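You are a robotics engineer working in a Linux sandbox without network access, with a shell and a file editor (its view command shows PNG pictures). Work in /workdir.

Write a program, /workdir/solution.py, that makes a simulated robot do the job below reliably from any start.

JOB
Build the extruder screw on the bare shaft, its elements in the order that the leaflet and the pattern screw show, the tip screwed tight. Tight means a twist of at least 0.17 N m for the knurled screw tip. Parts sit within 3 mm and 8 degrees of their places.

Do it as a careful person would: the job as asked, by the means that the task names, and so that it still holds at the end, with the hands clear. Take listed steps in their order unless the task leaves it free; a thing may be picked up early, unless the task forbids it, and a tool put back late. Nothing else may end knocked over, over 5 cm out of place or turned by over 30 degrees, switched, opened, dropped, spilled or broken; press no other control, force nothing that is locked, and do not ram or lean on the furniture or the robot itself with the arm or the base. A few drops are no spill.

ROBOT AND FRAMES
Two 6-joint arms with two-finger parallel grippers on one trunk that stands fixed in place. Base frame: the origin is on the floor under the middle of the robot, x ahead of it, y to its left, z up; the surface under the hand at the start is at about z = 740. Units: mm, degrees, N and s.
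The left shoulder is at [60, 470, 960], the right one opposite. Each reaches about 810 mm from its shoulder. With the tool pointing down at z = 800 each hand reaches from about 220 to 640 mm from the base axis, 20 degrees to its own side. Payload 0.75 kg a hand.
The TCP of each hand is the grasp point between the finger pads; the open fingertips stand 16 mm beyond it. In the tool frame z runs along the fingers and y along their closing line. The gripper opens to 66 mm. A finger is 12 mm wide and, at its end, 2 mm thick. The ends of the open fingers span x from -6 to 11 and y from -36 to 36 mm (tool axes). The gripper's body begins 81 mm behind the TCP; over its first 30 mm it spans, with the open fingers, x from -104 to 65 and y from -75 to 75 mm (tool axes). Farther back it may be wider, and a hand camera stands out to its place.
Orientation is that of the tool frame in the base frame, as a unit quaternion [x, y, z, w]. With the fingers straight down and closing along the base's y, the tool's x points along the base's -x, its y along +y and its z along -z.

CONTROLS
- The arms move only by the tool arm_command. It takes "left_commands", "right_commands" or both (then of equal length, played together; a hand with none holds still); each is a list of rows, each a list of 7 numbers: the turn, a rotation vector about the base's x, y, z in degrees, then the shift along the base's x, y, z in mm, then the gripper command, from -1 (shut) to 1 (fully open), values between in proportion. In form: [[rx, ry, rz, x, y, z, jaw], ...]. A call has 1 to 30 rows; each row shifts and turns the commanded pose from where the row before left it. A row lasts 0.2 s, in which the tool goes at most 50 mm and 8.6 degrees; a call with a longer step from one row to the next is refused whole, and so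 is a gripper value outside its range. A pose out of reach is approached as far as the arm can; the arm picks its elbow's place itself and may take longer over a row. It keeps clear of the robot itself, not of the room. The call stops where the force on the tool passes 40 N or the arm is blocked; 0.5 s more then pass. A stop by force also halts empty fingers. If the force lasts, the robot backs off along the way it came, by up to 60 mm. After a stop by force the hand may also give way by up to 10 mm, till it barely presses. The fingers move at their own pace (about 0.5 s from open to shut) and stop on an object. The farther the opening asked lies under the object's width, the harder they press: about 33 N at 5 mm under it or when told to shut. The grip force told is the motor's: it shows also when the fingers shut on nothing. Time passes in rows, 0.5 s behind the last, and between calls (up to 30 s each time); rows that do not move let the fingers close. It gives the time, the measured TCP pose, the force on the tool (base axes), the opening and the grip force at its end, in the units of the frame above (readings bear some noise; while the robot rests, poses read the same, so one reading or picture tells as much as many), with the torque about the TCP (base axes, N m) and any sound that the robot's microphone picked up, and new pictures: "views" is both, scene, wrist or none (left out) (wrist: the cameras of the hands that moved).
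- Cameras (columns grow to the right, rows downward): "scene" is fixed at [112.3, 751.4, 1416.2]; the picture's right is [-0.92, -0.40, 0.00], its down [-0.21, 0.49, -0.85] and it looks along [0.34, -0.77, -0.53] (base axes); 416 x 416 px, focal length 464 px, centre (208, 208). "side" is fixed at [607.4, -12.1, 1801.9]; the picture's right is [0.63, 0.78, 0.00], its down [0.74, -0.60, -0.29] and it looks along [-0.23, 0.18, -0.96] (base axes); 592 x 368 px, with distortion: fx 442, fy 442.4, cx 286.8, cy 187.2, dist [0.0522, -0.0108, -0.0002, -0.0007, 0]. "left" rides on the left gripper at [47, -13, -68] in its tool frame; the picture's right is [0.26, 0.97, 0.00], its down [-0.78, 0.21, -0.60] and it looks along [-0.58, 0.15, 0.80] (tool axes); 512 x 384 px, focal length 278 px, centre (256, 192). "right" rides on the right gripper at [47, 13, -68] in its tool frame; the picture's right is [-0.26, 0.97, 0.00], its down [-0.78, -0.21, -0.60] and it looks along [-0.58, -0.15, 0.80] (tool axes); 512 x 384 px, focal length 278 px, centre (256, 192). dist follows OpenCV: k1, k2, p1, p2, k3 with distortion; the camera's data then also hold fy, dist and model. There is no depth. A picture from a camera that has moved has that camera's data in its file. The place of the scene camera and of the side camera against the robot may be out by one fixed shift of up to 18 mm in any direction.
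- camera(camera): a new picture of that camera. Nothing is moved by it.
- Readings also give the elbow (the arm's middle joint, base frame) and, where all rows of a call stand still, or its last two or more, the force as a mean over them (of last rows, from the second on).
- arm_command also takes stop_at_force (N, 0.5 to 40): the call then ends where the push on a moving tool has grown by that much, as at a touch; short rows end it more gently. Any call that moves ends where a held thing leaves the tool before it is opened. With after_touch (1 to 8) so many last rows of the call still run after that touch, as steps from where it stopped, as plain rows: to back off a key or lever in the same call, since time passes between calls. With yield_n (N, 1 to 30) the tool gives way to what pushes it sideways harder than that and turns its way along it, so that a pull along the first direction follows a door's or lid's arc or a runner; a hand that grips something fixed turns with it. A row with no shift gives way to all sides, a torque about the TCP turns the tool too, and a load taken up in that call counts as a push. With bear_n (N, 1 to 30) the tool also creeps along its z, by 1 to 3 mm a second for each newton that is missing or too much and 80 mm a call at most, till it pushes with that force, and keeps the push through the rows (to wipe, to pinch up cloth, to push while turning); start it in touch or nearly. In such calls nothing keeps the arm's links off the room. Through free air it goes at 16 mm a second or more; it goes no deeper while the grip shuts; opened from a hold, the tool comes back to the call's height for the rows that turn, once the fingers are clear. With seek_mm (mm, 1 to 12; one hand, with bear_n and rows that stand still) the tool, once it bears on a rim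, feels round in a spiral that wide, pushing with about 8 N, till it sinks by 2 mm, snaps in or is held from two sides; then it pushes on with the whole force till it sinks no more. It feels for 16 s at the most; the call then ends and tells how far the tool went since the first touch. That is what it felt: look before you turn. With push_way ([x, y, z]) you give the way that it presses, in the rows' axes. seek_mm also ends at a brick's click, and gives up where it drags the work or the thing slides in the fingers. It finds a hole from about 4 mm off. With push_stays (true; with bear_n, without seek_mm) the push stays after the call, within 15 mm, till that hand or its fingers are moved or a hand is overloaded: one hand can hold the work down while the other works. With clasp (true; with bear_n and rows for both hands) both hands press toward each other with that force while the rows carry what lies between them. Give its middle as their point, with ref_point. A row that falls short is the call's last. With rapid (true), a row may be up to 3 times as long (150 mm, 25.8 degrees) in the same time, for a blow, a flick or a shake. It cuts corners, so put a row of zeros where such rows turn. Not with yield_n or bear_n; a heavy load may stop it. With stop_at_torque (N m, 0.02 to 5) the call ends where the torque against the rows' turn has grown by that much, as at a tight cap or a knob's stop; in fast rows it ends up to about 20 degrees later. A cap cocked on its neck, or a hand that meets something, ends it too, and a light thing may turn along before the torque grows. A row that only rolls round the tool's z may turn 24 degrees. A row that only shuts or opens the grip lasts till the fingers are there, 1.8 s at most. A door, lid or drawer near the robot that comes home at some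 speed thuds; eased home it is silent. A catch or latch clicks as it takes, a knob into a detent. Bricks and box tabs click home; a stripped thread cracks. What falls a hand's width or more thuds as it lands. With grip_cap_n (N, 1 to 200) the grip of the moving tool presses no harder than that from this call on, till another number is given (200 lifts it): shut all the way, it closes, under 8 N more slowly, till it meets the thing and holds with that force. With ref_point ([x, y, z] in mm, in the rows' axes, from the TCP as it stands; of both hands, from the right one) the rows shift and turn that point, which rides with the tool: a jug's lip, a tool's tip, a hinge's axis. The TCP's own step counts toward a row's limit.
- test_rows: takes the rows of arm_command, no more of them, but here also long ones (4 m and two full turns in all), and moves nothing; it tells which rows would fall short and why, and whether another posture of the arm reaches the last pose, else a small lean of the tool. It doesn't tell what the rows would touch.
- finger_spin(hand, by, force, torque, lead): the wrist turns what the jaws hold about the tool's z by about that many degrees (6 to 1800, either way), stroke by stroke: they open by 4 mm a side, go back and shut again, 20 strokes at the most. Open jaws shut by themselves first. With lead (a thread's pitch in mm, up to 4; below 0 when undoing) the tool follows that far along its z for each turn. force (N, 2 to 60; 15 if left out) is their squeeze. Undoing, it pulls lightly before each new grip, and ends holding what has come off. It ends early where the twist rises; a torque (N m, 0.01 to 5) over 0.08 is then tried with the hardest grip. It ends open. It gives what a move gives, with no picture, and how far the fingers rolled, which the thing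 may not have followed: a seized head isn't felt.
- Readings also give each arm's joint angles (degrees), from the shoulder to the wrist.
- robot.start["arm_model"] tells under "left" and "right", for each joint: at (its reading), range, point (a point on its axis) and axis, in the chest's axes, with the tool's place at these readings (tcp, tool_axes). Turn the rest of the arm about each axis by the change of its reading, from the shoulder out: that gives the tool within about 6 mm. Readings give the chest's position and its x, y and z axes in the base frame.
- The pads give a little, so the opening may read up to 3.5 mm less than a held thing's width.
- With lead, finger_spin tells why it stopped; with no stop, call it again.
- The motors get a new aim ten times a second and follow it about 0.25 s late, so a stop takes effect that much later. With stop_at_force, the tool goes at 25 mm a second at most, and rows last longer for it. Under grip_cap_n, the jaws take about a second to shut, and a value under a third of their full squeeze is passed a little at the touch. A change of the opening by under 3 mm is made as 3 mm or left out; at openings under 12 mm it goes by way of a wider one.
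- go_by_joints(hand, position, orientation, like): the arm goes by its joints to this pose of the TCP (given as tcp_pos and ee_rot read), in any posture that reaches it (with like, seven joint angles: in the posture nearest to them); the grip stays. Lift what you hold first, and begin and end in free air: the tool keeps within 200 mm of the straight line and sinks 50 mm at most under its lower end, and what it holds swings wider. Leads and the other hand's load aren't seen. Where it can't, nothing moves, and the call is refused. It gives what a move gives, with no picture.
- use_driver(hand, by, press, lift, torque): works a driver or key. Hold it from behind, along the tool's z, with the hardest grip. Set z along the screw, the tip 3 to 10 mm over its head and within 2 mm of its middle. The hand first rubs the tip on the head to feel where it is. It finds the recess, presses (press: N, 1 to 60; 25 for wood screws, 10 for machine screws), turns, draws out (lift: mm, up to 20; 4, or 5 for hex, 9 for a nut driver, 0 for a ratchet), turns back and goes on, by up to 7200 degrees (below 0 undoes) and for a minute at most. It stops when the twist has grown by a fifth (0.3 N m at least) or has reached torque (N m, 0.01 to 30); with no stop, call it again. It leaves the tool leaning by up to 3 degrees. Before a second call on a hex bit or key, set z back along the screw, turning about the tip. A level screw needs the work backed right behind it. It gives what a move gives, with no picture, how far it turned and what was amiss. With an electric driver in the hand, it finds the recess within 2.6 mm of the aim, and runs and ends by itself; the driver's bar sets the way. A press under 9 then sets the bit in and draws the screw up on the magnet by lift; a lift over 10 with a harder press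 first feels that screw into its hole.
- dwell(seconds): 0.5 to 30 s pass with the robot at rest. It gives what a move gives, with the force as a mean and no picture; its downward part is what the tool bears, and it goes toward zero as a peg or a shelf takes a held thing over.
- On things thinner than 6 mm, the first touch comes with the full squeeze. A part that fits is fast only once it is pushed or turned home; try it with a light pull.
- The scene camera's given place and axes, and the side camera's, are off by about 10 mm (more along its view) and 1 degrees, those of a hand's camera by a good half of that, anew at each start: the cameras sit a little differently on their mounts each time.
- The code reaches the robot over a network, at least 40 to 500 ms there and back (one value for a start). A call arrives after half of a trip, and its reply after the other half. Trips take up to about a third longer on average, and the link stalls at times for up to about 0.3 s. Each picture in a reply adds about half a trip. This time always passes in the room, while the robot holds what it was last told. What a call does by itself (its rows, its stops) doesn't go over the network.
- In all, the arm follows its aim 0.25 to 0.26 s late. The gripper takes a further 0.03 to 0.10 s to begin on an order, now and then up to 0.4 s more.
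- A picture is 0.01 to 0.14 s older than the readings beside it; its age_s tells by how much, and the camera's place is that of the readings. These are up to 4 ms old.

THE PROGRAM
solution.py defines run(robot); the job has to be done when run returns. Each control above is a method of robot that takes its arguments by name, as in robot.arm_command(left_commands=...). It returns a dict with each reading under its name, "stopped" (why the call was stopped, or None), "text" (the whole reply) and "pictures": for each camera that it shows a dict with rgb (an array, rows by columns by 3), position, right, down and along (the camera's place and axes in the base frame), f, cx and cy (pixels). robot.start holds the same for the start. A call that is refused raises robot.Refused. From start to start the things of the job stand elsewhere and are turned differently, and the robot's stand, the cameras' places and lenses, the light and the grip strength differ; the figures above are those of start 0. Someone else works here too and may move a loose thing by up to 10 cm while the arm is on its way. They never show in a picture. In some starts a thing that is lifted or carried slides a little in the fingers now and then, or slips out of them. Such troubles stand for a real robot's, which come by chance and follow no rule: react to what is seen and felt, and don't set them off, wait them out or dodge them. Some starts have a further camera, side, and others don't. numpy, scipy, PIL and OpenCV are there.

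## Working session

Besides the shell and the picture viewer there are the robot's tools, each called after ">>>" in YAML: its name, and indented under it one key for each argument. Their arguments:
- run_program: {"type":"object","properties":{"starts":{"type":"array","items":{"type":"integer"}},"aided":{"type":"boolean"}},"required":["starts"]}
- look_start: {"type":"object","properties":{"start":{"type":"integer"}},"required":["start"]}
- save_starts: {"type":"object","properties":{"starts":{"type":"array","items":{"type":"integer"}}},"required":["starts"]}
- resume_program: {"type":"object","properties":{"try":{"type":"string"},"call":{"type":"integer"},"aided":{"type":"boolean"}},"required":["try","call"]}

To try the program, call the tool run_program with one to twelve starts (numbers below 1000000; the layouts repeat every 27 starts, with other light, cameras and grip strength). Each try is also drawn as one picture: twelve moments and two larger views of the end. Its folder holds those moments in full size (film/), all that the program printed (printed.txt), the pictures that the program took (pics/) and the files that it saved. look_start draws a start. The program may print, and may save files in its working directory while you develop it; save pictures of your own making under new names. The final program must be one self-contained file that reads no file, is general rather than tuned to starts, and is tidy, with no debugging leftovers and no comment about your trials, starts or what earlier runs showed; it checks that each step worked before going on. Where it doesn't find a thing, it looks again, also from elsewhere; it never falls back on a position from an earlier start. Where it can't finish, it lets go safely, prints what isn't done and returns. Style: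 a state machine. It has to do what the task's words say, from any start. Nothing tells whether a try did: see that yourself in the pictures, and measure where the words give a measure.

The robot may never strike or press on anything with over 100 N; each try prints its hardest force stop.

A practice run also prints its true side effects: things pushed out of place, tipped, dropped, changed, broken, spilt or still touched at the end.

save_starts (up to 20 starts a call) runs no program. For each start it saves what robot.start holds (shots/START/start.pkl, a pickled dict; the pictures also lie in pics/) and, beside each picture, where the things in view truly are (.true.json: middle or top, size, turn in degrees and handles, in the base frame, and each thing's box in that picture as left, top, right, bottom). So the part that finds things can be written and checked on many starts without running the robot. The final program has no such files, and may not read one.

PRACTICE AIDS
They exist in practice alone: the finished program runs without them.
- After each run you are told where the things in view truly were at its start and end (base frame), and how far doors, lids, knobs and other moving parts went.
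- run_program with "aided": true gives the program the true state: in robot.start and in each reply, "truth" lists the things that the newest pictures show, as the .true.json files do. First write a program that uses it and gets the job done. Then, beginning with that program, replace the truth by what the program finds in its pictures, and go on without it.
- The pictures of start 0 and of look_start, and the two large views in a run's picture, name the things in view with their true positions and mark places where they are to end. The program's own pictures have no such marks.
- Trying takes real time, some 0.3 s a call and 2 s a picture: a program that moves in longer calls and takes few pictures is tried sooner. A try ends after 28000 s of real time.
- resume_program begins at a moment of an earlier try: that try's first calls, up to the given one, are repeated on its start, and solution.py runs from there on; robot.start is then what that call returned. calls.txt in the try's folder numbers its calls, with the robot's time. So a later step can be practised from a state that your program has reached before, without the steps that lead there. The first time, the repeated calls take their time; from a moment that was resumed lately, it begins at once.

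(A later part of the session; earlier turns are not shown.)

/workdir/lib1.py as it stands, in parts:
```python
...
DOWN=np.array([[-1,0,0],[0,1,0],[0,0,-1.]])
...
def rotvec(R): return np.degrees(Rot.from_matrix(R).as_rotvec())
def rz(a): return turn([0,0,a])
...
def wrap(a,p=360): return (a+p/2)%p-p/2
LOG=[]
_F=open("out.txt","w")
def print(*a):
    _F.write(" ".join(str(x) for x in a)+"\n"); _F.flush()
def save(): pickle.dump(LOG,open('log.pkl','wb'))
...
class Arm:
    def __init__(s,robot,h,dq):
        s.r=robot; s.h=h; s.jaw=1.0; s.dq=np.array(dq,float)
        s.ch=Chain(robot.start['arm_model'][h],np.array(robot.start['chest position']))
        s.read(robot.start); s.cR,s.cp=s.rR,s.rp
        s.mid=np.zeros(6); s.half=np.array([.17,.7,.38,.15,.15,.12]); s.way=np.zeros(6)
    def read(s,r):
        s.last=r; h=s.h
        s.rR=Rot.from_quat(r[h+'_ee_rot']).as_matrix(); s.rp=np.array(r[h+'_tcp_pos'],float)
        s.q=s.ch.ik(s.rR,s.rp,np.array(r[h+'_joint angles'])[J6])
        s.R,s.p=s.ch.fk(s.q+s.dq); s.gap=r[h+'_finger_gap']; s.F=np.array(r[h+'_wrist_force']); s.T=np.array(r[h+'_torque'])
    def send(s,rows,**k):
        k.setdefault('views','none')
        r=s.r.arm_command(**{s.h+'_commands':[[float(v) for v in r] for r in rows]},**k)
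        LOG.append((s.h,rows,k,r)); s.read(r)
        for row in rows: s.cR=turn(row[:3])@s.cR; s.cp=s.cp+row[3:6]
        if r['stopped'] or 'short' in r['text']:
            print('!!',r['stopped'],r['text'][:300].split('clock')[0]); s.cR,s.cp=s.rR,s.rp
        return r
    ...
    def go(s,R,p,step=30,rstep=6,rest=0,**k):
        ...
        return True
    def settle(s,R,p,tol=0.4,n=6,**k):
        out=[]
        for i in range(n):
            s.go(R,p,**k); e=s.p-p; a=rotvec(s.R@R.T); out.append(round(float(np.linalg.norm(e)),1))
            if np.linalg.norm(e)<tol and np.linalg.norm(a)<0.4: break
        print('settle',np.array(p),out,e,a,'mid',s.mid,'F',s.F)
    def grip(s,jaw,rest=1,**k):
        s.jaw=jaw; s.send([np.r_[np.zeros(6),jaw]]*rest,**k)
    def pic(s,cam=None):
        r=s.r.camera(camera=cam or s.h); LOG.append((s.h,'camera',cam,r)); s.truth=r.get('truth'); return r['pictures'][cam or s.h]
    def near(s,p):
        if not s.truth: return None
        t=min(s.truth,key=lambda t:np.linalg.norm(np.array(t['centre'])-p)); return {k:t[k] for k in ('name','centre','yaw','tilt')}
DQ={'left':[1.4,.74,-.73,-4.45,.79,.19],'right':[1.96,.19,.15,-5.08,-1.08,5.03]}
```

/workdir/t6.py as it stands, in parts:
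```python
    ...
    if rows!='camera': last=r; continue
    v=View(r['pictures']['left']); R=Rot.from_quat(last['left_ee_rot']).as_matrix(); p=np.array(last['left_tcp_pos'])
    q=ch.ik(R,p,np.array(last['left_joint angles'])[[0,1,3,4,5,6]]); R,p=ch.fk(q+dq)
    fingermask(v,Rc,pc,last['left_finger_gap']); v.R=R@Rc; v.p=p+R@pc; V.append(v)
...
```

```bash
cd /workdir && cat > t9.py <<'EOF'
import pickle,sys,builtins
src=open('lib1.py').read().replace('_F=open("out.txt","w")','').replace('def print(','def _p(')
exec(src)
L=pickle.load(open('runs/007_start0/log.pkl','rb'))
for h,rows,kw,r in L[:28]:
    if h!='left' or rows=='camera': continue
    print(len(rows),np.array(rows[0]),r['clock'],r['left_tcp_pos'],r['left_ee_rot'],r['left_joint angles'],r['left_elbow'])
print()
L=pickle.load(open('runs/008_start0/log.pkl','rb'))
for h,rows,kw,r in L[:34]:
    if rows=='camera': continue
    print(r['clock'],r['right_tcp_pos'],r['right_ee_rot'],r['right_joint angles'], r['left_tcp_pos'],r['left_joint angles'],np.array(rows[0]))
EOF
python3 t9.py
```

```text
5 [ -0.11  -0.09   0.05  17.42 -16.58 -13.48   1.  ] 4.7 [387.7, 99.6, 1048.7] [0.0, 1.0, 0.002, -0.003] [48.5, 30.0, 0.0, 48.7, 0.0, 101.8, 48.5] [193.8, 318.9, 1189.9]
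1 [ 0.  0.  0.  0.  0. 10.  1.] 5.5 [387.8, 99.7, 1058.7] [0.0, 1.0, 0.002, -0.002] [48.5, 30.7, 0.0, 45.6, 0.0, 104.1, 48.4] [196.1, 316.7, 1187.0]
1 [  0.   0.   0.   0.   0. -30.   1.] 6.3 [389.8, 97.9, 1018.7] [0.0, 1.0, 0.01, -0.01] [48.5, 30.8, 0.0, 53.3, 0.0, 97.6, 48.4] [196.1, 316.7, 1187.0]
2 [0. 0. 0. 0. 0. 0. 1.] 7.3 [389.7, 98.0, 1019.2] [0.0, 1.0, 0.009, -0.009] [48.5, 30.6, 0.0, 53.5, 0.0, 97.4, 48.4] [194.9, 317.0, 1187.8]
2 [0. 0. 0. 0. 0. 0. 1.] 8.3 [389.6, 98.1, 1019.2] [0.0, 1.0, 0.009, -0.009] [48.4, 30.5, 0.0, 53.6, 0.0, 97.4, 48.4] [195.0, 317.9, 1188.0]
2 [0. 0. 0. 0. 0. 0. 1.] 9.3 [389.6, 98.2, 1019.3] [0.0, 1.0, 0.009, -0.009] [48.4, 30.5, 0.0, 53.6, 0.0, 97.4, 48.4] [195.0, 317.9, 1188.0]
2 [0. 0. 0. 0. 0. 0. 1.] 10.3 [389.6, 98.3, 1019.4] [0.0, 1.0, 0.009, -0.009] [48.4, 30.5, 0.0, 53.6, 0.0, 97.4, 48.4] [195.0, 317.9, 1188.0]
2 [0. 0. 0. 0. 0. 0. 1.] 11.3 [389.5, 98.3, 1019.5] [0.0, 1.0, 0.009, -0.008] [48.4, 30.5, 0.0, 53.6, 0.0, 97.4, 48.4] [195.0, 317.9, 1188.0]
2 [0. 0. 0. 0. 0. 0. 1.] 12.4 [389.5, 98.4, 1019.7] [0.0, 1.0, 0.009, -0.008] [48.4, 30.4, 0.0, 53.7, 0.0, 97.4, 48.4] [195.1, 318.1, 1189.1]
1 [0. 0. 0. 0. 0. 0. 1.] 18.8 [389.3, 98.7, 1020.6] [-0.001, 1.0, 0.009, -0.008] [48.4, 30.3, 0.0, 53.8, 0.0, 97.3, 48.4] [195.1, 318.1, 1189.1]
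1 [0. 0. 0. 2. 0. 0. 1.] 19.6 [390.4, 99.5, 1021.1] [0.0, 1.0, 0.008, -0.007] [48.3, 30.2, 0.0, 53.7, 0.0, 97.3, 48.2] [195.1, 319.0, 1188.9]
1 [0. 0. 0. 2. 0. 0. 1.] 20.4 [391.5, 99.4, 1023.2] [0.0, 1.0, 0.006, -0.005] [48.2, 30.2, 0.0, 53.3, 0.0, 97.4, 48.1] [195.1, 319.0, 1188.9]
1 [0. 0. 0. 2. 0. 0. 1.] 21.2 [393.4, 100.1, 1027.0] [0.0, 1.0, 0.003, -0.003] [48.0, 30.2, 0.0, 52.6, 0.0, 97.8, 47.9] [196.3, 320.1, 1189.1]
1 [0. 0. 0. 2. 0. 0. 1.] 22.0 [395.6, 99.8, 1029.1] [0.0, 1.0, 0.003, -0.002] [47.8, 30.5, 0.0, 51.7, 0.0, 98.1, 47.7] [197.0, 319.1, 1188.1]
1 [0. 0. 0. 2. 0. 0. 1.] 22.8 [397.1, 100.3, 1028.1] [0.0, 1.0, 0.003, -0.002] [47.6, 30.7, 0.0, 51.6, 0.0, 98.1, 47.6] [198.1, 318.9, 1188.0]
1 [0. 0. 0. 2. 0. 0. 1.] 23.6 [399.1, 100.1, 1028.4] [0.0, 1.0, 0.003, -0.002] [47.5, 31.2, 0.0, 50.7, 0.0, 98.5, 47.4] [199.1, 318.0, 1185.8]
1 [0. 0. 0. 2. 0. 0. 1.] 24.4 [401.4, 99.6, 1028.8] [0.0, 1.0, 0.002, -0.002] [47.3, 31.6, 0.0, 49.8, 0.0, 98.9, 47.3] [200.9, 316.9, 1184.2]
1 [0. 0. 0. 2. 0. 0. 1.] 25.2 [403.5, 100.1, 1028.8] [0.0, 1.0, 0.002, -0.002] [47.1, 32.0, 0.0, 49.2, 0.0, 99.1, 47.1] [203.0, 317.1, 1183.1]
1 [ 0.  0.  0. -2.  0.  0.  1.] 26.0 [403.7, 100.2, 1027.6] [0.0, 1.0, 0.003, -0.003] [47.1, 32.1, 0.0, 49.3, 0.0, 99.0, 47.1] [203.1, 315.9, 1182.9]
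1 [ 0.  0.  0. -2.  0.  0.  1.] 26.9 [403.3, 100.6, 1024.1] [-0.001, 1.0, 0.005, -0.005] [47.1, 32.1, 0.0, 49.9, 0.0, 98.8, 47.1] [203.3, 315.9, 1182.0]
1 [ 0.  0.  0. -2.  0.  0.  1.] 27.7 [402.3, 100.7, 1020.2] [-0.001, 1.0, 0.008, -0.007] [47.2, 32.1, 0.0, 50.7, 0.0, 98.4, 47.2] [203.3, 315.9, 1182.0]
1 [ 0.  0.  0. -2.  0.  0.  1.] 28.5 [399.9, 100.4, 1018.4] [0.0, 1.0, 0.009, -0.008] [47.4, 31.9, 0.0, 51.4, 0.0, 98.1, 47.4] [202.1, 316.0, 1183.0]
1 [ 0.  0.  0. -2.  0.  0.  1.] 29.3 [397.5, 100.0, 1018.6] [0.0, 1.0, 0.009, -0.009] [47.6, 31.5, 0.0, 52.0, 0.0, 97.9, 47.6] [200.0, 317.1, 1184.8]
1 [ 0.  0.  0. -2.  0.  0.  1.] 30.1 [395.8, 100.9, 1018.6] [-0.001, 1.0, 0.009, -0.008] [47.7, 31.0, 0.0, 52.8, 0.0, 97.6, 47.7] [197.9, 318.1, 1186.0]
1 [ 0.  0.  0. -2.  0.  0.  1.] 30.9 [394.2, 100.5, 1019.1] [0.0, 1.0, 0.009, -0.008] [47.9, 30.8, 0.0, 53.2, 0.0, 97.4, 47.8] [197.0, 318.0, 1187.0]
1 [ 0.  0.  0. -2.  0.  0.  1.] 31.8 [391.8, 100.4, 1018.4] [0.0, 1.0, 0.009, -0.008] [48.1, 30.3, 0.0, 54.0, 0.0, 97.0, 48.0] [196.0, 318.8, 1189.0]
1 [ 0.  0.  0. -2.  0.  0.  1.] 32.5 [390.6, 100.3, 1018.7] [0.0, 1.0, 0.009, -0.008] [48.2, 30.1, 0.0, 54.4, 0.0, 96.8, 48.2] [195.0, 319.0, 1190.0]

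3.0 [322.8, -395.7, 1108.5] [-0.031, 0.998, 0.048, -0.016] [11.6, -15.3, 0.0, 97.3, 5.8, 98.8, 8.9] [303.0, 183.0, 1117.3] [49.8, 5.1, 0.0, 72.7, 0.0, 103.1, 49.6] [  0.93   0.34  -0.11   1.89 -30.64   2.45   1.  ]
4.0 [322.5, -395.6, 1108.3] [-0.031, 0.998, 0.048, -0.016] [11.6, -15.3, 0.0, 97.3, 5.9, 98.8, 8.9] [301.8, 182.7, 1060.7] [49.8, 3.9, 0.0, 85.1, 0.3, 92.3, 50.5] [ -0.49  -0.12   0.55  -2.07   1.18 -25.87   1.  ]
6.0 [322.3, -395.4, 1108.0] [-0.031, 0.998, 0.048, -0.016] [11.6, -15.4, 0.0, 97.4, 5.9, 98.8, 8.9] [441.0, 312.2, 1059.2] [20.3, 9.9, 0.0, 77.6, 4.6, 91.9, 21.7] [-0.77 -0.06  0.01 20.38 18.76  0.1   1.  ]
8.2 [322.0, -395.5, 1107.9] [-0.031, 0.998, 0.048, -0.016] [11.6, -15.4, 0.0, 97.4, 5.9, 98.9, 8.9] [438.2, 313.6, 834.7] [20.8, 21.9, 0.0, 105.6, 4.3, 51.6, 39.3] [  0.09  -0.11   2.52  -3.23  -1.1  -27.37   1.  ]
9.3 [321.9, -395.6, 1107.9] [-0.031, 0.998, 0.048, -0.016] [11.6, -15.4, 0.0, 97.5, 5.9, 98.9, 8.9] [442.8, 313.8, 791.9] [20.6, 27.8, 0.0, 105.6, 4.6, 45.8, 39.8] [ -0.1    0.19   1.13   2.71   1.77 -21.05   1.  ]
10.2 [321.8, -395.6, 1107.8] [-0.031, 0.998, 0.048, -0.016] [11.6, -15.4, 0.0, 97.5, 5.9, 98.9, 8.9] [443.3, 313.7, 792.2] [20.6, 27.7, 0.0, 105.7, 4.6, 45.6, 39.9] [ 0.12 -0.5  -0.59 -2.42  0.5   8.18  1.  ]
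11.0 [321.5, -395.7, 1107.7] [-0.031, 0.998, 0.048, -0.016] [11.6, -15.4, 0.0, 97.5, 5.9, 98.9, 8.9] [442.7, 314.7, 793.2] [20.6, 27.6, 0.0, 105.6, 4.2, 46.1, 40.0] [-0.15 -0.57 -0.2   4.51 -1.5   3.73  1.  ]
11.8 [321.4, -395.7, 1107.7] [-0.031, 0.998, 0.048, -0.017] [11.6, -15.5, 0.0, 97.5, 5.9, 98.9, 8.9] [444.4, 312.8, 793.4] [20.6, 27.6, 0.0, 105.5, 4.7, 45.7, 39.9] [  0.13   1.43   0.13  -5.36   0.62 -12.04   1.  ]
12.6 [321.3, -395.7, 1107.7] [-0.031, 0.998, 0.049, -0.017] [11.6, -15.5, 0.0, 97.5, 5.9, 98.9, 8.9] [442.0, 314.5, 792.7] [20.6, 27.6, 0.0, 105.8, 4.3, 45.9, 39.6] [ 0.08 -0.64 -0.31  0.56  2.2   8.86  1.  ]
13.4 [321.2, -395.8, 1107.7] [-0.031, 0.998, 0.049, -0.017] [11.6, -15.5, 0.0, 97.5, 5.9, 98.9, 8.9] [442.6, 313.4, 793.2] [20.6, 27.6, 0.0, 105.7, 4.7, 45.9, 39.7] [-0.23  0.53  0.81  2.29 -1.87 -7.01  1.  ]
14.9 [321.1, -395.8, 1107.7] [-0.031, 0.998, 0.049, -0.017] [11.6, -15.5, 0.0, 97.6, 5.9, 98.9, 8.9] [442.5, 314.6, 761.7] [20.6, 31.8, 0.0, 106.0, 4.5, 41.5, 39.5] [  0.54   0.51  -0.45  -4.9    1.72 -10.83   1.  ]
15.8 [321.0, -395.8, 1107.7] [-0.031, 0.998, 0.049, -0.017] [11.6, -15.5, 0.0, 97.6, 5.9, 98.9, 8.9] [444.2, 314.3, 762.7] [20.6, 31.8, 0.0, 105.8, 4.5, 41.6, 39.9] [-0.72 -1.02  0.54  7.27 -2.55  8.23  1.  ]
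16.6 [321.0, -395.8, 1107.6] [-0.031, 0.998, 0.049, -0.017] [11.6, -15.5, 0.0, 97.6, 5.9, 98.9, 8.9] [443.8, 314.8, 762.2] [20.5, 31.8, 0.0, 105.9, 5.0, 41.4, 39.2] [ 0.16  0.51 -0.32 -5.04  2.03 -3.32  1.  ]
17.4 [320.8, -395.8, 1107.7] [-0.031, 0.998, 0.049, -0.017] [11.6, -15.5, 0.0, 97.6, 5.9, 98.9, 8.9] [442.9, 315.0, 761.3] [20.7, 31.8, 0.0, 106.2, 4.1, 41.2, 40.3] [ 0.66  0.18 -0.31 -2.21 -1.4  -0.22  1.  ]
18.2 [320.7, -395.8, 1107.7] [-0.031, 0.998, 0.049, -0.017] [11.5, -15.5, 0.0, 97.6, 5.9, 98.9, 8.9] [443.3, 313.6, 762.9] [20.7, 31.8, 0.0, 105.7, 4.5, 41.9, 39.9] [-0.72 -0.47  0.22  6.3  -0.63  3.55  1.  ]
19.0 [320.7, -395.9, 1107.8] [-0.031, 0.998, 0.049, -0.017] [11.5, -15.5, 0.0, 97.6, 5.9, 98.9, 8.9] [442.9, 315.7, 760.8] [20.5, 31.8, 0.0, 106.3, 4.5, 41.0, 39.5] [ 0.64  0.87 -0.18 -6.18  4.24 -8.52  1.  ]
20.4 [320.6, -395.9, 1107.8] [-0.031, 0.998, 0.049, -0.017] [11.5, -15.6, 0.0, 97.6, 5.9, 98.9, 8.9] [441.4, 316.2, 759.3] [20.5, 32.0, 0.0, 106.3, 4.5, 41.1, 39.4] [ 0.  0.  0.  0.  0.  0. -1.]
21.5 [320.5, -395.9, 1107.8] [-0.031, 0.998, 0.049, -0.017] [11.5, -15.6, 0.0, 97.6, 5.9, 98.9, 8.9] [443.1, 313.0, 802.5] [20.8, 26.7, 0.0, 104.9, 4.2, 48.0, 40.5] [-0.77 -1.44 -0.08  6.37 -6.51 33.62 -1.  ]
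22.8 [320.5, -395.9, 1107.8] [-0.031, 0.998, 0.049, -0.017] [11.5, -15.6, 0.0, 97.6, 5.9, 99.0, 8.9] [443.1, 315.9, 771.8] [20.4, 30.4, 0.0, 106.0, 4.4, 42.9, 39.4] [  0.76   1.5   -0.04  -6.41   6.44 -29.17  -1.  ]
24.2 [320.4, -395.9, 1107.8] [-0.031, 0.998, 0.049, -0.017] [11.5, -15.6, 0.0, 97.6, 5.9, 99.0, 8.9] [444.2, 314.6, 762.2] [20.6, 31.8, 0.0, 106.0, 4.5, 41.1, 39.4] [-0.26 -0.7  -0.03  4.27 -4.54  0.31 -1.  ]
25.1 [320.3, -395.9, 1107.8] [-0.031, 0.998, 0.049, -0.017] [11.5, -15.6, 0.0, 97.6, 5.9, 99.0, 8.9] [442.5, 314.6, 761.3] [20.6, 31.9, 0.0, 106.0, 4.8, 41.5, 39.9] [ 0.15  0.66  0.41 -1.43  1.58 -0.17 -1.  ]
25.9 [320.3, -395.9, 1107.8] [-0.031, 0.998, 0.049, -0.017] [11.5, -15.6, 0.0, 97.7, 6.0, 99.0, 8.9] [443.3, 315.2, 762.4] [20.6, 31.9, 0.0, 105.8, 4.3, 41.7, 39.9] [-0.18 -1.74 -0.75  5.63 -1.84 11.05 -1.  ]
26.9 [320.3, -396.0, 1107.8] [-0.031, 0.998, 0.049, -0.017] [11.5, -15.6, 0.0, 97.7, 6.0, 99.0, 8.9] [444.2, 315.3, 762.6] [20.7, 31.8, 0.0, 105.7, 3.9, 41.7, 39.9] [0.  0.  0.  0.  0.  0.  0.4]
27.9 [320.5, -396.1, 1107.9] [-0.031, 0.998, 0.049, -0.017] [11.5, -15.6, 0.0, 97.7, 6.0, 99.0, 8.9] [442.9, 313.8, 802.7] [20.6, 26.5, 0.0, 105.3, 4.4, 47.6, 39.6] [-0.1   0.27  0.09 -0.87  1.59 20.62  0.4 ]
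31.9 [320.4, -396.1, 1107.9] [-0.031, 0.998, 0.049, -0.017] [11.5, -15.7, 0.0, 97.7, 6.0, 99.0, 8.9] [445.3, 314.1, 833.1] [20.9, 23.6, 0.0, 102.9, 2.9, 53.6, 131.0] [ 0.01  0.32  5.59 -0.25 -0.82  1.88  0.4 ]
32.9 [320.3, -396.1, 1108.0] [-0.031, 0.998, 0.049, -0.017] [11.5, -15.7, 0.0, 97.7, 6.0, 99.0, 8.9] [445.5, 315.7, 793.1] [20.9, 28.0, 0.0, 105.0, 2.5, 46.4, 130.4] [  1.2    1.02  -1.23  -5.93   4.41 -33.81   0.4 ]
33.8 [320.3, -396.1, 1108.0] [-0.031, 0.998, 0.049, -0.017] [11.5, -15.7, 0.0, 97.7, 6.0, 99.0, 8.9] [446.5, 312.2, 792.4] [20.7, 28.0, 0.0, 105.1, 4.4, 45.5, 129.7] [-1.52 -0.1   1.09  3.04 -2.57  1.39  0.4 ]
34.6 [320.3, -396.1, 1108.0] [-0.031, 0.998, 0.049, -0.017] [11.5, -15.7, 0.0, 97.7, 6.0, 99.0, 8.9] [444.1, 314.7, 792.7] [20.4, 28.0, 0.0, 105.1, 4.6, 46.4, 129.3] [-0.24 -0.05  0.1   1.79  0.75  6.55  0.4 ]
35.4 [320.3, -396.1, 1108.1] [-0.031, 0.998, 0.049, -0.017] [11.5, -15.7, 0.0, 97.7, 6.0, 99.0, 8.9] [445.5, 314.1, 792.9] [20.4, 28.0, 0.0, 105.0, 4.8, 46.3, 129.1] [ 0.31 -0.1  -0.01  0.24 -1.95 -4.6   0.4 ]
```

```bash
cd /workdir && cat > ex6.py <<'EOF'
def run(robot):
    L=Arm(robot,'left',DQ['left'])
    def show(t): print(t,L.last['clock'],'e',L.q-L.aim,'dp',L.rp-L.cp,'dr',rotvec(L.rR@L.cR.T),L.last['left_joint angles'])
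    def row(*v): L.send([np.r_[v,1]]); show(np.array(v))
    try:
        L.go(DOWN,[443,315,1060]); L.go(DOWN,[443,315,830]); show('there')
        for i in range(4): row(0,0,0,0,0,0)
        for i in range(4): row(1e-4,0,0,0,0,0)
        for i in range(4): row(0,0,0,1e-3,0,0)
        for ax in range(3):
            for s in (1,-1):
                for i in range(4): row(*np.eye(6)[ax]*s*0.3)
                for i in range(2): row(0,0,0,0,0,0)
        for s in (1,-1):
            for i in range(4): row(0,0,0,s*1.,s*1.,0)
        r=robot.go_by_joints(hand='left',position=[443,315,830],orientation=[0,1,0,0],like=L.last['left_joint angles']); L.read(r); L.cR,L.cp=DOWN,np.array([443,315,830.]); show('gbj'); print(r['text'].split('clock')[0])
        for i in range(2): row(0,0,0,0,0,0)
        for i in range(15): row(0,0,6,0,0,0)
    finally: save()
EOF
cat lib1.py ex6.py > solution.py
```

```text
(no output)
```

>>> run_program:
  starts: [0]
  aided: true

```text
start 0: the program ran to its end; ended at 64 s after 76 calls; force stops 0; side effects: none; picture: runs/009_start0/film.png
truly, at the start (base frame, mm): feed element middle [485.0, 143.0, 752.0], turned -129.0 degrees; feed element middle [300.0, 29.0, 752.0], turned 28.0 degrees; metering element middle [443.0, 315.0, 748.0], turned -72.0 degrees; kneading block middle [337.0, 249.0, 750.0], turned 27.0 degrees; kneading block middle [227.0, 26.0, 750.0], turned 66.0 degrees; reverse element middle [366.0, -90.0, 746.0], turned 53.0 degrees; feed element middle [403.0, -23.0, 752.0], turned -144.0 degrees; metering element middle [404.0, 208.0, 748.0], turned -106.0 degrees; toothed mixer middle [258.0, 171.0, 747.0], turned 8.0 degrees; metering element middle [476.0, 37.0, 748.0], turned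 91.0 degrees; metering element middle [533.0, 159.0, 748.0], turned -173.0 degrees; knurled screw tip middle [474.0, -197.0, 752.0], turned -162.0 degrees
truly, at the end (base frame, mm): feed element middle [485.0, 143.0, 752.0], turned -129.0 degrees; feed element middle [300.0, 29.0, 752.0], turned 28.0 degrees; metering element middle [443.0, 315.0, 748.0], turned -72.0 degrees; kneading block middle [337.0, 249.0, 750.0], turned 27.0 degrees; kneading block middle [227.0, 26.0, 750.0], turned 66.0 degrees; reverse element middle [366.0, -90.0, 746.0], turned 53.0 degrees; feed element middle [403.0, -23.0, 752.0], turned -144.0 degrees; metering element middle [404.0, 208.0, 748.0], turned -106.0 degrees; toothed mixer middle [258.0, 171.0, 747.0], turned 8.0 degrees; metering element middle [476.0, 37.0, 748.0], turned 91.0 degrees; metering element middle [533.0, 159.0, 748.0], turned -173.0 degrees; knurled screw tip middle [474.0, -197.0, 752.0], turned -162.0 degrees; leaflet middle [716.0, 162.0, 873.0], turned -89.0 degrees
```

```bash
cd /workdir && cut -c1-200 runs/009_start0/out.txt
```

```text
there 4.2 e [-0.53 -0.82  0.27  0.75  0.4  -0.61] dp [-0.47  1.98  4.89] dr [-0.63  0.04  0.35] [20.7, 22.5, 0.0, 104.8, 4.7, 52.1, 21.2]
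[0 0 0 0 0 0] 5.0 e [-0.46 -0.58  0.24  0.67  0.34 -0.51] dp [-0.67  1.78  3.29] dr [-0.52  0.16  0.34] [20.7, 22.7, 0.0, 104.8, 4.7, 52.0, 21.2]
[0 0 0 0 0 0] 5.8 e [-0.46 -0.57  0.27  0.67  0.29 -0.51] dp [-0.77  1.78  3.09] dr [-0.52  0.16  0.34] [20.7, 22.7, 0.0, 104.8, 4.7, 52.0, 21.2]
[0 0 0 0 0 0] 6.6 e [-0.46 -0.58  0.31  0.68  0.27 -0.52] dp [-0.87  1.88  2.99] dr [-0.52  0.16  0.34] [20.7, 22.7, 0.0, 104.8, 4.7, 52.0, 21.2]
[0 0 0 0 0 0] 7.4 e [-0.51 -0.6   0.37  0.82  0.19 -0.77] dp [-0.97  1.88  2.89] dr [-0.64  0.15  0.23] [20.7, 22.8, 0.0, 104.8, 4.7, 52.0, 21.2]
[0. 0. 0. 0. 0. 0.] 8.2 e [-0.53 -0.6   0.42  0.82  0.14 -0.8 ] dp [-1.07  2.08  2.69] dr [-0.64  0.15  0.23] [20.7, 22.8, 0.0, 104.9, 4.7, 52.0, 21.2]
[0. 0. 0. 0. 0. 0.] 9.0 e [-0.53 -0.61  0.45  0.82  0.12 -0.8 ] dp [-1.17  2.08  2.59] dr [-0.64  0.15  0.23] [20.7, 22.8, 0.0, 104.9, 4.7, 52.0, 21.2]
[0. 0. 0. 0. 0. 0.] 9.8 e [-0.56 -0.56  0.4   0.87  0.23 -0.85] dp [-1.27  2.18  2.49] dr [-0.64  0.27  0.23] [20.7, 22.8, 0.0, 104.9, 4.7, 52.0, 21.2]
[0. 0. 0. 0. 0. 0.] 10.7 e [-0.55 -0.56  0.42  0.87  0.21 -0.85] dp [-1.37  2.18  2.39] dr [-0.64  0.27  0.23] [20.7, 22.8, 0.0, 104.9, 4.7, 52.0, 21.2]
[0. 0. 0. 0. 0. 0.] 11.4 e [-0.55 -0.56  0.45  0.87  0.18 -0.85] dp [-1.47  2.18  2.29] dr [-0.64  0.27  0.23] [20.7, 22.8, 0.0, 104.9, 4.7, 52.0, 21.2]
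[0. 0. 0. 0. 0. 0.] 12.2 e [-0.54 -0.57  0.48  0.88  0.16 -0.85] dp [-1.57  2.18  2.19] dr [-0.64  0.27  0.23] [20.7, 22.8, 0.0, 104.9, 4.7, 51.9, 21.2]
[0. 0. 0. 0. 0. 0.] 13.1 e [-0.52 -0.55  0.5   0.88  0.12 -0.83] dp [-1.67  2.08  1.99] dr [-0.64  0.27  0.23] [20.7, 22.8, 0.0, 104.9, 4.7, 51.9, 21.2]
[0. 0. 0. 0. 0. 0.] 13.9 e [-0.52 -0.54  0.51  0.88  0.1  -0.83] dp [-1.67  2.08  1.89] dr [-0.64  0.27  0.23] [20.7, 22.8, 0.0, 105.0, 4.7, 51.9, 21.2]
[0.3 0.  0.  0.  0.  0. ] 14.7 e [-0.31 -0.59  0.62  0.32 -0.06 -0.17] dp [-1.87  2.18  1.69] dr [-0.25  0.06  0.34] [21.0, 22.8, 0.0, 105.0, 4.0, 51.9, 22.0]
[0.3 0.  0.  0.  0.  0. ] 15.5 e [-0.45 -0.65  0.76  0.69 -0.23 -0.54] dp [-1.97  2.28  1.59] dr [-0.55  0.06  0.34] [21.0, 22.8, 0.0, 105.0, 4.0, 51.9, 22.0]
[0.3 0.  0.  0.  0.  0. ] 16.3 e [-0.61 -0.65  0.8   1.1  -0.25 -0.95] dp [-2.07  2.28  1.49] dr [-0.85  0.17  0.34] [21.0, 22.8, 0.0, 105.0, 4.0, 51.9, 22.0]
[0.3 0.  0.  0.  0.  0. ] 17.1 e [-0.32 -0.76  1.    0.62 -0.58 -0.27] dp [-2.37  1.68  1.39] dr [-0.57 -0.15  0.46] [21.4, 22.8, 0.0, 105.0, 3.2, 51.9, 23.0]
[0 0 0 0 0 0] 17.9 e [-0.32 -0.76  1.03  0.62 -0.6  -0.26] dp [-2.47  1.68  1.29] dr [-0.57 -0.15  0.46] [21.4, 22.8, 0.0, 105.0, 3.2, 51.9, 23.0]
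[0 0 0 0 0 0] 18.7 e [-0.34 -0.71  0.93  0.67 -0.46 -0.31] dp [-2.47  1.68  1.29] dr [-0.57 -0.04  0.45] [21.4, 22.8, 0.0, 105.0, 3.2, 51.9, 23.0]
[-0.3 -0.  -0.  -0.  -0.  -0. ] 19.6 e [-0.21 -0.66  0.87  0.31 -0.34  0.04] dp [-2.57  1.78  1.19] dr [-0.27 -0.04  0.45] [21.4, 22.8, 0.0, 105.0, 3.2, 51.9, 23.0]
[-0.3 -0.  -0.  -0.  -0.  -0. ] 20.4 e [-0.05 -0.64  0.8   0.23 -0.27 -0.32] dp [-2.77  0.88  1.29] dr [-0.2  -0.06 -0.12] [21.4, 22.9, 0.0, 105.0, 3.5, 51.8, 22.2]
[-0.3 -0.  -0.  -0.  -0.  -0. ] 21.2 e [ 0.03 -0.6   0.74  0.   -0.2  -0.1 ] dp [-2.77  0.88  1.19] dr [-0.02 -0.06 -0.12] [21.4, 22.9, 0.0, 105.0, 3.5, 51.8, 22.2]
[-0.3 -0.  -0.  -0.  -0.  -0. ] 22.0 e [-0.07 -0.47  0.63  0.43 -0.1  -0.46] dp [-2.77  0.38  0.79] dr [-0.3   0.15 -0.12] [21.1, 22.9, 0.0, 105.1, 4.4, 51.7, 21.5]
[0 0 0 0 0 0] 22.8 e [-0.15 -0.47  0.7   0.57 -0.2  -0.51] dp [-2.77  0.58  0.59] dr [-0.41  0.15 -0.  ] [21.1, 22.9, 0.0, 105.2, 4.5, 51.6, 21.5]
[0 0 0 0 0 0] 23.6 e [-0.16 -0.48  0.74  0.57 -0.23 -0.53] dp [-2.87  0.68  0.49] dr [-0.41  0.15 -0.  ] [21.1, 22.9, 0.0, 105.2, 4.5, 51.6, 21.5]
[0.  0.3 0.  0.  0.  0. ] 24.4 e [-0.05 -0.64  1.03  0.32 -0.61 -0.29] dp [-3.17  0.78  0.39] dr [-0.3  -0.14 -0.  ] [21.1, 22.9, 0.0, 105.2, 4.5, 51.6, 21.5]
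[0.  0.3 0.  0.  0.  0. ] 25.2 e [-0.18 -0.77  1.24  0.5  -0.32 -0.64] dp [-4.97  1.88  0.49] dr [-0.32  0.24 -0.13] [20.9, 22.9, 0.0, 105.2, 4.7, 52.2, 21.1]
[0.  0.3 0.  0.  0.  0. ] 26.0 e [-0.12 -0.92  1.46  0.38 -0.68 -0.42] dp [-4.87  1.78  0.59] dr [-0.32 -0.06 -0.02] [20.9, 22.9, 0.0, 105.2, 4.7, 52.3, 21.1]
[0.  0.3 0.  0.  0.  0. ] 26.8 e [-0.16 -0.93  1.34  0.5  -0.29 -0.63] dp [-5.37  1.88  1.19] dr [-0.33  0.21 -0.15] [20.8, 23.0, 0.0, 104.8, 4.9, 53.1, 20.9]
[0 0 0 0 0 0] 27.6 e [-0.18 -0.86  1.21  0.54 -0.12 -0.55] dp [-5.27  1.78  1.29] dr [-0.33  0.33 -0.04] [20.8, 23.0, 0.0, 104.7, 5.0, 53.2, 20.9]
[0 0 0 0 0 0] 28.4 e [-0.18 -0.85  1.19  0.54 -0.11 -0.56] dp [-5.17  1.78  1.29] dr [-0.33  0.33 -0.04] [20.8, 23.1, 0.0, 104.7, 5.0, 53.2, 20.9]
[-0.  -0.3 -0.  -0.  -0.  -0. ] 29.2 e [-0.24 -0.68  0.88  0.65  0.31 -0.66] dp [-4.97  1.78  1.39] dr [-0.33  0.63 -0.04] [20.8, 23.1, 0.0, 104.7, 5.0, 53.2, 20.9]
[-0.  -0.3 -0.  -0.  -0.  -0. ] 30.1 e [-0.33 -0.53  0.67  0.84  0.16 -0.86] dp [-3.37  1.28  1.19] dr [-0.55  0.47 -0.02] [20.8, 23.1, 0.0, 104.7, 5.0, 52.7, 20.8]
[-0.  -0.3 -0.  -0.  -0.  -0. ] 30.9 e [-0.33 -0.4   0.49  0.55  0.24 -0.79] dp [-2.57  1.88  0.89] dr [-0.31  0.43 -0.13] [20.8, 23.1, 0.0, 104.7, 4.7, 52.5, 21.0]
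[-0.  -0.3 -0.  -0.  -0.  -0. ] 31.7 e [-0.4  -0.28  0.53  0.67 -0.01 -0.6 ] dp [-2.17  1.98 -0.11] dr [-0.42  0.39  0.22] [20.8, 23.1, 0.0, 105.0, 4.7, 51.9, 21.3]
[0 0 0 0 0 0] 32.5 e [-0.4  -0.28  0.56  0.67 -0.03 -0.6 ] dp [-2.27  1.98 -0.21] dr [-0.42  0.39  0.22] [20.8, 23.1, 0.0, 105.0, 4.7, 51.9, 21.3]
[0 0 0 0 0 0] 33.3 e [-0.4  -0.3   0.62  0.68 -0.07 -0.6 ] dp [-2.47  2.08 -0.31] dr [-0.42  0.39  0.22] [20.8, 23.1, 0.0, 105.0, 4.7, 51.8, 21.3]
[0.  0.  0.3 0.  0.  0. ] 34.1 e [-0.4  -0.31  0.63  0.68 -0.06 -0.9 ] dp [-2.57  2.08 -0.31] dr [-0.42  0.39 -0.08] [20.8, 23.1, 0.0, 105.0, 4.7, 51.8, 21.3]
[0.  0.  0.3 0.  0.  0. ] 34.9 e [-0.32 -0.3   0.66  0.36 -0.13 -0.35] dp [-2.47  2.38 -0.51] dr [-0.18  0.29  0.19] [20.9, 23.1, 0.0, 105.0, 4.4, 51.8, 22.2]
[0.  0.  0.3 0.  0.  0. ] 35.7 e [-0.32 -0.31  0.67  0.36 -0.11 -0.65] dp [-2.57  2.38 -0.51] dr [-0.18  0.29 -0.11] [20.9, 23.1, 0.0, 105.1, 4.4, 51.8, 22.2]
[0.  0.  0.3 0.  0.  0. ] 36.5 e [-0.31 -0.2   0.63  0.37 -0.18 -0.5 ] dp [-2.37  2.28 -1.11] dr [-0.18  0.3   0.05] [20.9, 23.1, 0.0, 105.2, 4.4, 51.4, 22.5]
[0 0 0 0 0 0] 37.3 e [-0.31 -0.21  0.66  0.37 -0.21 -0.49] dp [-2.47  2.28 -1.21] dr [-0.18  0.3   0.05] [20.9, 23.1, 0.0, 105.3, 4.4, 51.4, 22.5]
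[0 0 0 0 0 0] 38.1 e [-0.31 -0.24  0.72  0.37 -0.23 -0.5 ] dp [-2.67  2.38 -1.21] dr [-0.18  0.3   0.05] [20.9, 23.0, 0.0, 105.3, 4.4, 51.4, 22.5]
[-0.  -0.  -0.3 -0.  -0.  -0. ] 39.0 e [-0.31 -0.25  0.73  0.37 -0.25 -0.2 ] dp [-2.67  2.38 -1.21] dr [-0.18  0.31  0.35] [20.9, 23.0, 0.0, 105.3, 4.4, 51.4, 22.5]
[-0.  -0.  -0.3 -0.  -0.  -0. ] 39.8 e [-0.3  -0.26  0.76  0.69 -0.25 -0.67] dp [-3.17  1.58 -1.21] dr [-0.41  0.4   0.08] [20.9, 23.0, 0.0, 105.3, 4.7, 51.5, 21.8]
[-0.  -0.  -0.3 -0.  -0.  -0. ] 40.5 e [-0.32 -0.27  0.79  0.69 -0.27 -0.38] dp [-3.17  1.68 -1.21] dr [-0.41  0.4   0.38] [20.9, 23.0, 0.0, 105.3, 4.7, 51.5, 21.8]
[-0.  -0.  -0.3 -0.  -0.  -0. ] 41.4 e [-0.26 -0.36  0.88  0.36 -0.32 -0.05] dp [-3.27  2.28 -1.01] dr [-0.18  0.29  0.45] [20.9, 23.0, 0.0, 105.3, 4.4, 51.5, 21.8]
[0 0 0 0 0 0] 42.2 e [-0.26 -0.37  0.9   0.36 -0.33 -0.05] dp [-3.37  2.28 -1.01] dr [-0.18  0.29  0.45] [20.9, 23.0, 0.0, 105.3, 4.4, 51.5, 21.8]
[0 0 0 0 0 0] 43.0 e [-0.26 -0.37  0.9   0.36 -0.33 -0.05] dp [-3.37  2.28 -1.01] dr [-0.18  0.29  0.45] [20.9, 23.0, 0.0, 105.3, 4.4, 51.5, 21.8]
[0. 0. 0. 1. 1. 0.] 43.8 e [-0.07 -0.47  1.07  0.37 -0.41  0.13] dp [-4.47  1.28 -1.01] dr [-0.18  0.29  0.45] [20.9, 23.0, 0.0, 105.3, 4.4, 51.6, 21.8]
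[0. 0. 0. 1. 1. 0.] 44.6 e [ 0.02 -0.55  1.19  0.42 -0.33 -0.03] dp [-5.57  0.78 -0.91] dr [-0.19  0.39  0.22] [20.8, 23.0, 0.0, 105.3, 4.4, 51.6, 21.6]
[0. 0. 0. 1. 1. 0.] 45.4 e [ 0.07 -0.61  1.39  0.29 -0.44  0.21] dp [-6.37  1.08 -1.31] dr [-0.07  0.4   0.33] [20.7, 23.0, 0.0, 105.3, 4.4, 51.7, 21.4]
[0. 0. 0. 1. 1. 0.] 46.2 e [-0.02 -0.71  1.5   0.42 -0.47 -0.09] dp [-6.57  1.48 -1.01] dr [-0.19  0.39  0.22] [20.4, 23.0, 0.0, 105.3, 4.4, 51.7, 21.2]
[ 0.  0.  0. -1. -1.  0.] 47.0 e [-0.23 -0.62  1.3   0.42 -0.37 -0.28] dp [-5.37  2.58 -0.91] dr [-0.19  0.39  0.22] [20.4, 23.0, 0.0, 105.3, 4.4, 51.7, 21.2]
[ 0.  0.  0. -1. -1.  0.] 47.8 e [-0.39 -0.53  1.14  0.42 -0.29 -0.45] dp [-4.37  3.48 -0.91] dr [-0.19  0.39  0.22] [20.4, 23.0, 0.0, 105.2, 4.4, 51.7, 21.2]
[ 0.  0.  0. -1. -1.  0.] 48.6 e [-0.24 -0.39  0.91  0.27 -0.16 -0.09] dp [-3.87  2.58 -0.91] dr [-0.07  0.4   0.33] [20.7, 23.0, 0.0, 105.2, 4.3, 51.7, 21.4]
[ 0.  0.  0. -1. -1.  0.] 49.4 e [-0.34 -0.33  0.78  0.27 -0.09 -0.18] dp [-3.17  3.08 -0.81] dr [-0.07  0.4   0.33] [20.8, 23.0, 0.0, 105.3, 4.3, 51.7, 21.6]
gbj 50.3 e [-0.22  0.18  0.87  0.38 -0.31 -0.22] dp [-4.6  2.4 -4.9] dr [0.   0.8  0.23] [21.8, 23.7, 0.0, 104.5, 0.4, 52.5, 21.7]

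[0 0 0 0 0 0] 51.1 e [-0.24  0.21  0.83  0.38 -0.29 -0.24] dp [-4.4  2.5 -4.9] dr [0.   0.8  0.23] [21.8, 23.8, 0.0, 104.5, 0.4, 52.5, 21.7]
[0 0 0 0 0 0] 52.0 e [-0.23  0.22  0.8   0.38 -0.28 -0.23] dp [-4.3  2.4 -4.9] dr [0.   0.8  0.23] [21.8, 23.8, 0.0, 104.5, 0.4, 52.5, 21.7]
[0 0 6 0 0 0] 52.8 e [-0.19  0.25  0.73  0.16 -0.16 -0.11] dp [-4.2  2.7 -4.8] dr [0.19 0.81 0.19] [21.8, 23.8, 0.0, 104.4, 0.2, 52.6, 27.9]
[0 0 6 0 0 0] 53.6 e [-0.1   0.26  0.71 -0.04 -0.05 -0.59] dp [-4.5  2.7 -4.8] dr [ 0.37  0.85 -0.52] [21.9, 23.8, 0.0, 104.4, 0.1, 52.8, 33.3]
[0 0 6 0 0 0] 54.4 e [-0.06  0.36  0.54 -0.22  0.14  0.14] dp [-4.2  2.8 -4.8] dr [0.55 0.9  0.06] [21.9, 23.9, 0.0, 104.2, -0.1, 52.9, 40.0]
[0 0 6 0 0 0] 55.2 e [-0.09  0.44  0.4   0.24  0.27 -0.69] dp [-4.3  1.7 -4.8] dr [ 0.23  1.1  -0.46] [21.9, 23.9, 0.0, 104.2, 0.3, 52.9, 45.3]
[0 0 6 0 0 0] 56.0 e [-0.04  0.37  0.53 -0.17  0.07  0.23] dp [-4.   2.4 -4.8] dr [0.49 0.84 0.16] [22.0, 23.9, 0.0, 104.2, -0.1, 52.9, 52.2]
[0 0 6 0 0 0] 56.8 e [-0.06  0.42  0.44  0.29  0.14 -0.5 ] dp [-4.2  1.3 -4.8] dr [ 0.15  1.01 -0.25] [22.0, 23.9, 0.0, 104.2, 0.3, 52.9, 57.4]
[0 0 6 0 0 0] 57.6 e [-0.01  0.42  0.44 -0.04  0.12 -0.15] dp [-3.9  1.8 -4.8] dr [ 0.4   0.89 -0.16] [22.0, 23.9, 0.0, 104.2, 0.1, 52.9, 63.7]
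[0 0 6 0 0 0] 58.4 e [-0.05  0.45  0.38  0.02  0.3  -0.41] dp [-4.2  2.  -4.8] dr [ 0.41  1.06 -0.35] [22.0, 24.0, 0.0, 104.1, 0.1, 53.0, 69.6]
[0 0 6 0 0 0] 59.2 e [ 0.06  0.48  0.36 -0.23  0.07  0.1 ] dp [-3.4  1.6 -4.9] dr [ 0.51  0.77 -0.1 ] [22.0, 24.0, 0.0, 104.1, -0.1, 52.8, 75.9]
[0 0 6 0 0 0] 60.0 e [-0.03  0.48  0.36  0.03  0.06 -0.46] dp [-3.4  1.5 -4.9] dr [ 0.31  0.84 -0.41] [22.0, 24.0, 0.0, 104.1, 0.0, 52.8, 81.6]
[0 0 6 0 0 0] 60.8 e [ 0.04  0.46  0.39 -0.11  0.07 -0.3 ] dp [-3.6  1.5 -4.9] dr [ 0.42  0.82 -0.4 ] [22.0, 24.0, 0.0, 104.1, 0.0, 52.9, 87.5]
[0 0 6 0 0 0] 61.6 e [ 0.03  0.49  0.33 -0.12  0.2  -0.12] dp [-3.7  1.6 -4.9] dr [ 0.47  0.91 -0.23] [22.0, 24.0, 0.0, 104.1, 0.0, 52.9, 93.8]
[0 0 6 0 0 0] 62.4 e [ 0.    0.51  0.25 -0.    0.42 -0.34] dp [-4.   1.6 -4.7] dr [ 0.44  1.09 -0.34] [22.0, 24.0, 0.0, 104.0, 0.0, 53.0, 99.7]
[0 0 6 0 0 0] 63.2 e [ 0.02  0.43  0.38 -0.12 -0.1  -0.07] dp [-2.9  1.4 -4.7] dr [ 0.36  0.63 -0.16] [22.0, 24.0, 0.0, 104.0, -0.1, 52.7, 105.9]
[0 0 6 0 0 0] 64.1 e [ 0.02  0.49  0.28 -0.13  0.05 -0.06] dp [-2.9  1.4 -4.7] dr [ 0.41  0.73 -0.16] [22.0, 24.0, 0.0, 104.0, -0.1, 52.7, 111.9]
```

```bash
cd /workdir
python3 - <<'EOF'
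s=open('/workdir/lib1.py').read()
s=s.replace("""    def grip(s""","""    def sync(s):
        r=s.r.go_by_joints(hand=s.h,position=[float(v) for v in s.rp],orientation=[float(v) for v in Rot.from_matrix(s.rR).as_quat()],like=s.last[s.h+'_joint angles'])
        s.cR,s.cp=s.rR,s.rp; s.read(r); LOG.append((s.h,'sync',{},r))
    def say(s,t=''):
        r=s.last; x=r['text']; i=x.find('clock'); j=x.find('chest axes'); j=x.find('\\n',j)
        print(t,r['clock'],'p',s.p,'r',rotvec(s.R@DOWN.T),'gap',s.gap,'F',s.F,'T',s.T,'|',r['stopped'],'|',x[:i].strip(),'|',x[j:].strip() if j>0 else '',[k for k in r if k not in s.r.start and 'allow' not in k])
    def grip(s""")
s=s.replace("s.half=np.array([.17,.7,.38,.15,.15,.12])","s.half=np.array([.12,.7,.35,.1,.15,.1])")
s=s.replace("def settle(s,R,p,tol=0.4,n=6,**k)","def settle(s,R,p,tol=0.8,n=5,**k)").replace("np.linalg.norm(a)<0.4","np.linalg.norm(a)<0.7")
open('/workdir/lib1.py','w').write(s)
EOF
cat > ex7.py <<'EOF'
S=np.array([390,100.])
def run(robot):
    L=Arm(robot,'left',DQ['left']); Rr=Arm(robot,'right',DQ['right']); L.sync(); Rr.sync()
    Rr.go(DOWN,[330,-400,1100])
    try:
      for k,(x,y,yaw,h) in enumerate([(443,315,-72,16),(337,249,27,20),(258,171,8,14)]):
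        L.jaw=0.4
        R=rz(wrap(yaw+90-20,180)+20)@DOWN
        L.go(L.R,[L.p[0],L.p[1],1060]); L.go(R,[x,y,1060])
        L.go(R,[x,y,830]); L.settle(R,[x,y,790]); L.settle(R,[x,y,759],step=10); L.grip(-1)
        off=R.T@(np.array([x,y,740])-L.p); print('off',off)
        L.go(R,[x,y,1040]); L.go(DOWN,[*S,1040]); L.pic()
        P=np.r_[S,0]-DOWN@off
        L.settle(DOWN,P+[0,0,982],step=10); L.pic(); L.say('over'); print(L.near(L.p))
        for i in range(6 if k==0 else 3):
            L.go(DOWN,P+[0,0,976-6*i],step=3,stop_at_force=8); L.say('down'); L.pic(); print(L.near(L.p))
            if L.last['stopped']: break
        if k==0 or L.last['stopped']:
            L.send([[0,0,0,0,0,0,-1]]*3,bear_n=8,seek_mm=4); L.say('seek'); L.pic(); print(L.near(L.p))
        L.grip(0.2); L.say('open'); L.pic(); print(L.near(L.p))
        L.go(DOWN,[L.p[0],L.p[1],1040]); L.say('up'); L.pic(); print(L.near(np.r_[S,800]))
    finally: save()
EOF
cat lib1.py ex7.py > solution.py
```

```text
(no output)
```

>>> run_program:
  starts: [0]
  aided: true

```text
start 0: the program ran to its end; ended at 144 s after 103 calls; force stops 0; side effects: none; picture: runs/010_start0/film.png
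truly, at the start (base frame, mm): feed element middle [485.0, 143.0, 752.0], turned -129.0 degrees; feed element middle [300.0, 29.0, 752.0], turned 28.0 degrees; metering element middle [443.0, 315.0, 748.0], turned -72.0 degrees; kneading block middle [337.0, 249.0, 750.0], turned 27.0 degrees; kneading block middle [227.0, 26.0, 750.0], turned 66.0 degrees; reverse element middle [366.0, -90.0, 746.0], turned 53.0 degrees; feed element middle [403.0, -23.0, 752.0], turned -144.0 degrees; metering element middle [404.0, 208.0, 748.0], turned -106.0 degrees; toothed mixer middle [258.0, 171.0, 747.0], turned 8.0 degrees; metering element middle [476.0, 37.0, 748.0], turned 91.0 degrees; metering element middle [533.0, 159.0, 748.0], turned -173.0 degrees; knurled screw tip middle [474.0, -197.0, 752.0], turned -162.0 degrees
truly, at the end (base frame, mm): feed element middle [485.0, 143.0, 752.0], turned -129.0 degrees; feed element middle [300.0, 29.0, 752.0], turned 28.0 degrees; metering element middle [390.0, 100.0, 772.0], turned -90.0 degrees; kneading block middle [390.0, 100.0, 790.0], turned 93.0 degrees; kneading block middle [227.0, 26.0, 750.0], turned 66.0 degrees; reverse element middle [366.0, -90.0, 746.0], turned 53.0 degrees; feed element middle [403.0, -23.0, 752.0], turned -144.0 degrees; metering element middle [404.0, 208.0, 748.0], turned -106.0 degrees; toothed mixer middle [390.0, 100.0, 807.0], turned -90.0 degrees; metering element middle [476.0, 37.0, 748.0], turned 91.0 degrees; metering element middle [533.0, 159.0, 748.0], turned -173.0 degrees; knurled screw tip middle [474.0, -197.0, 752.0], turned -162.0 degrees; leaflet middle [716.0, 162.0, 873.0], turned -89.0 degrees
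```

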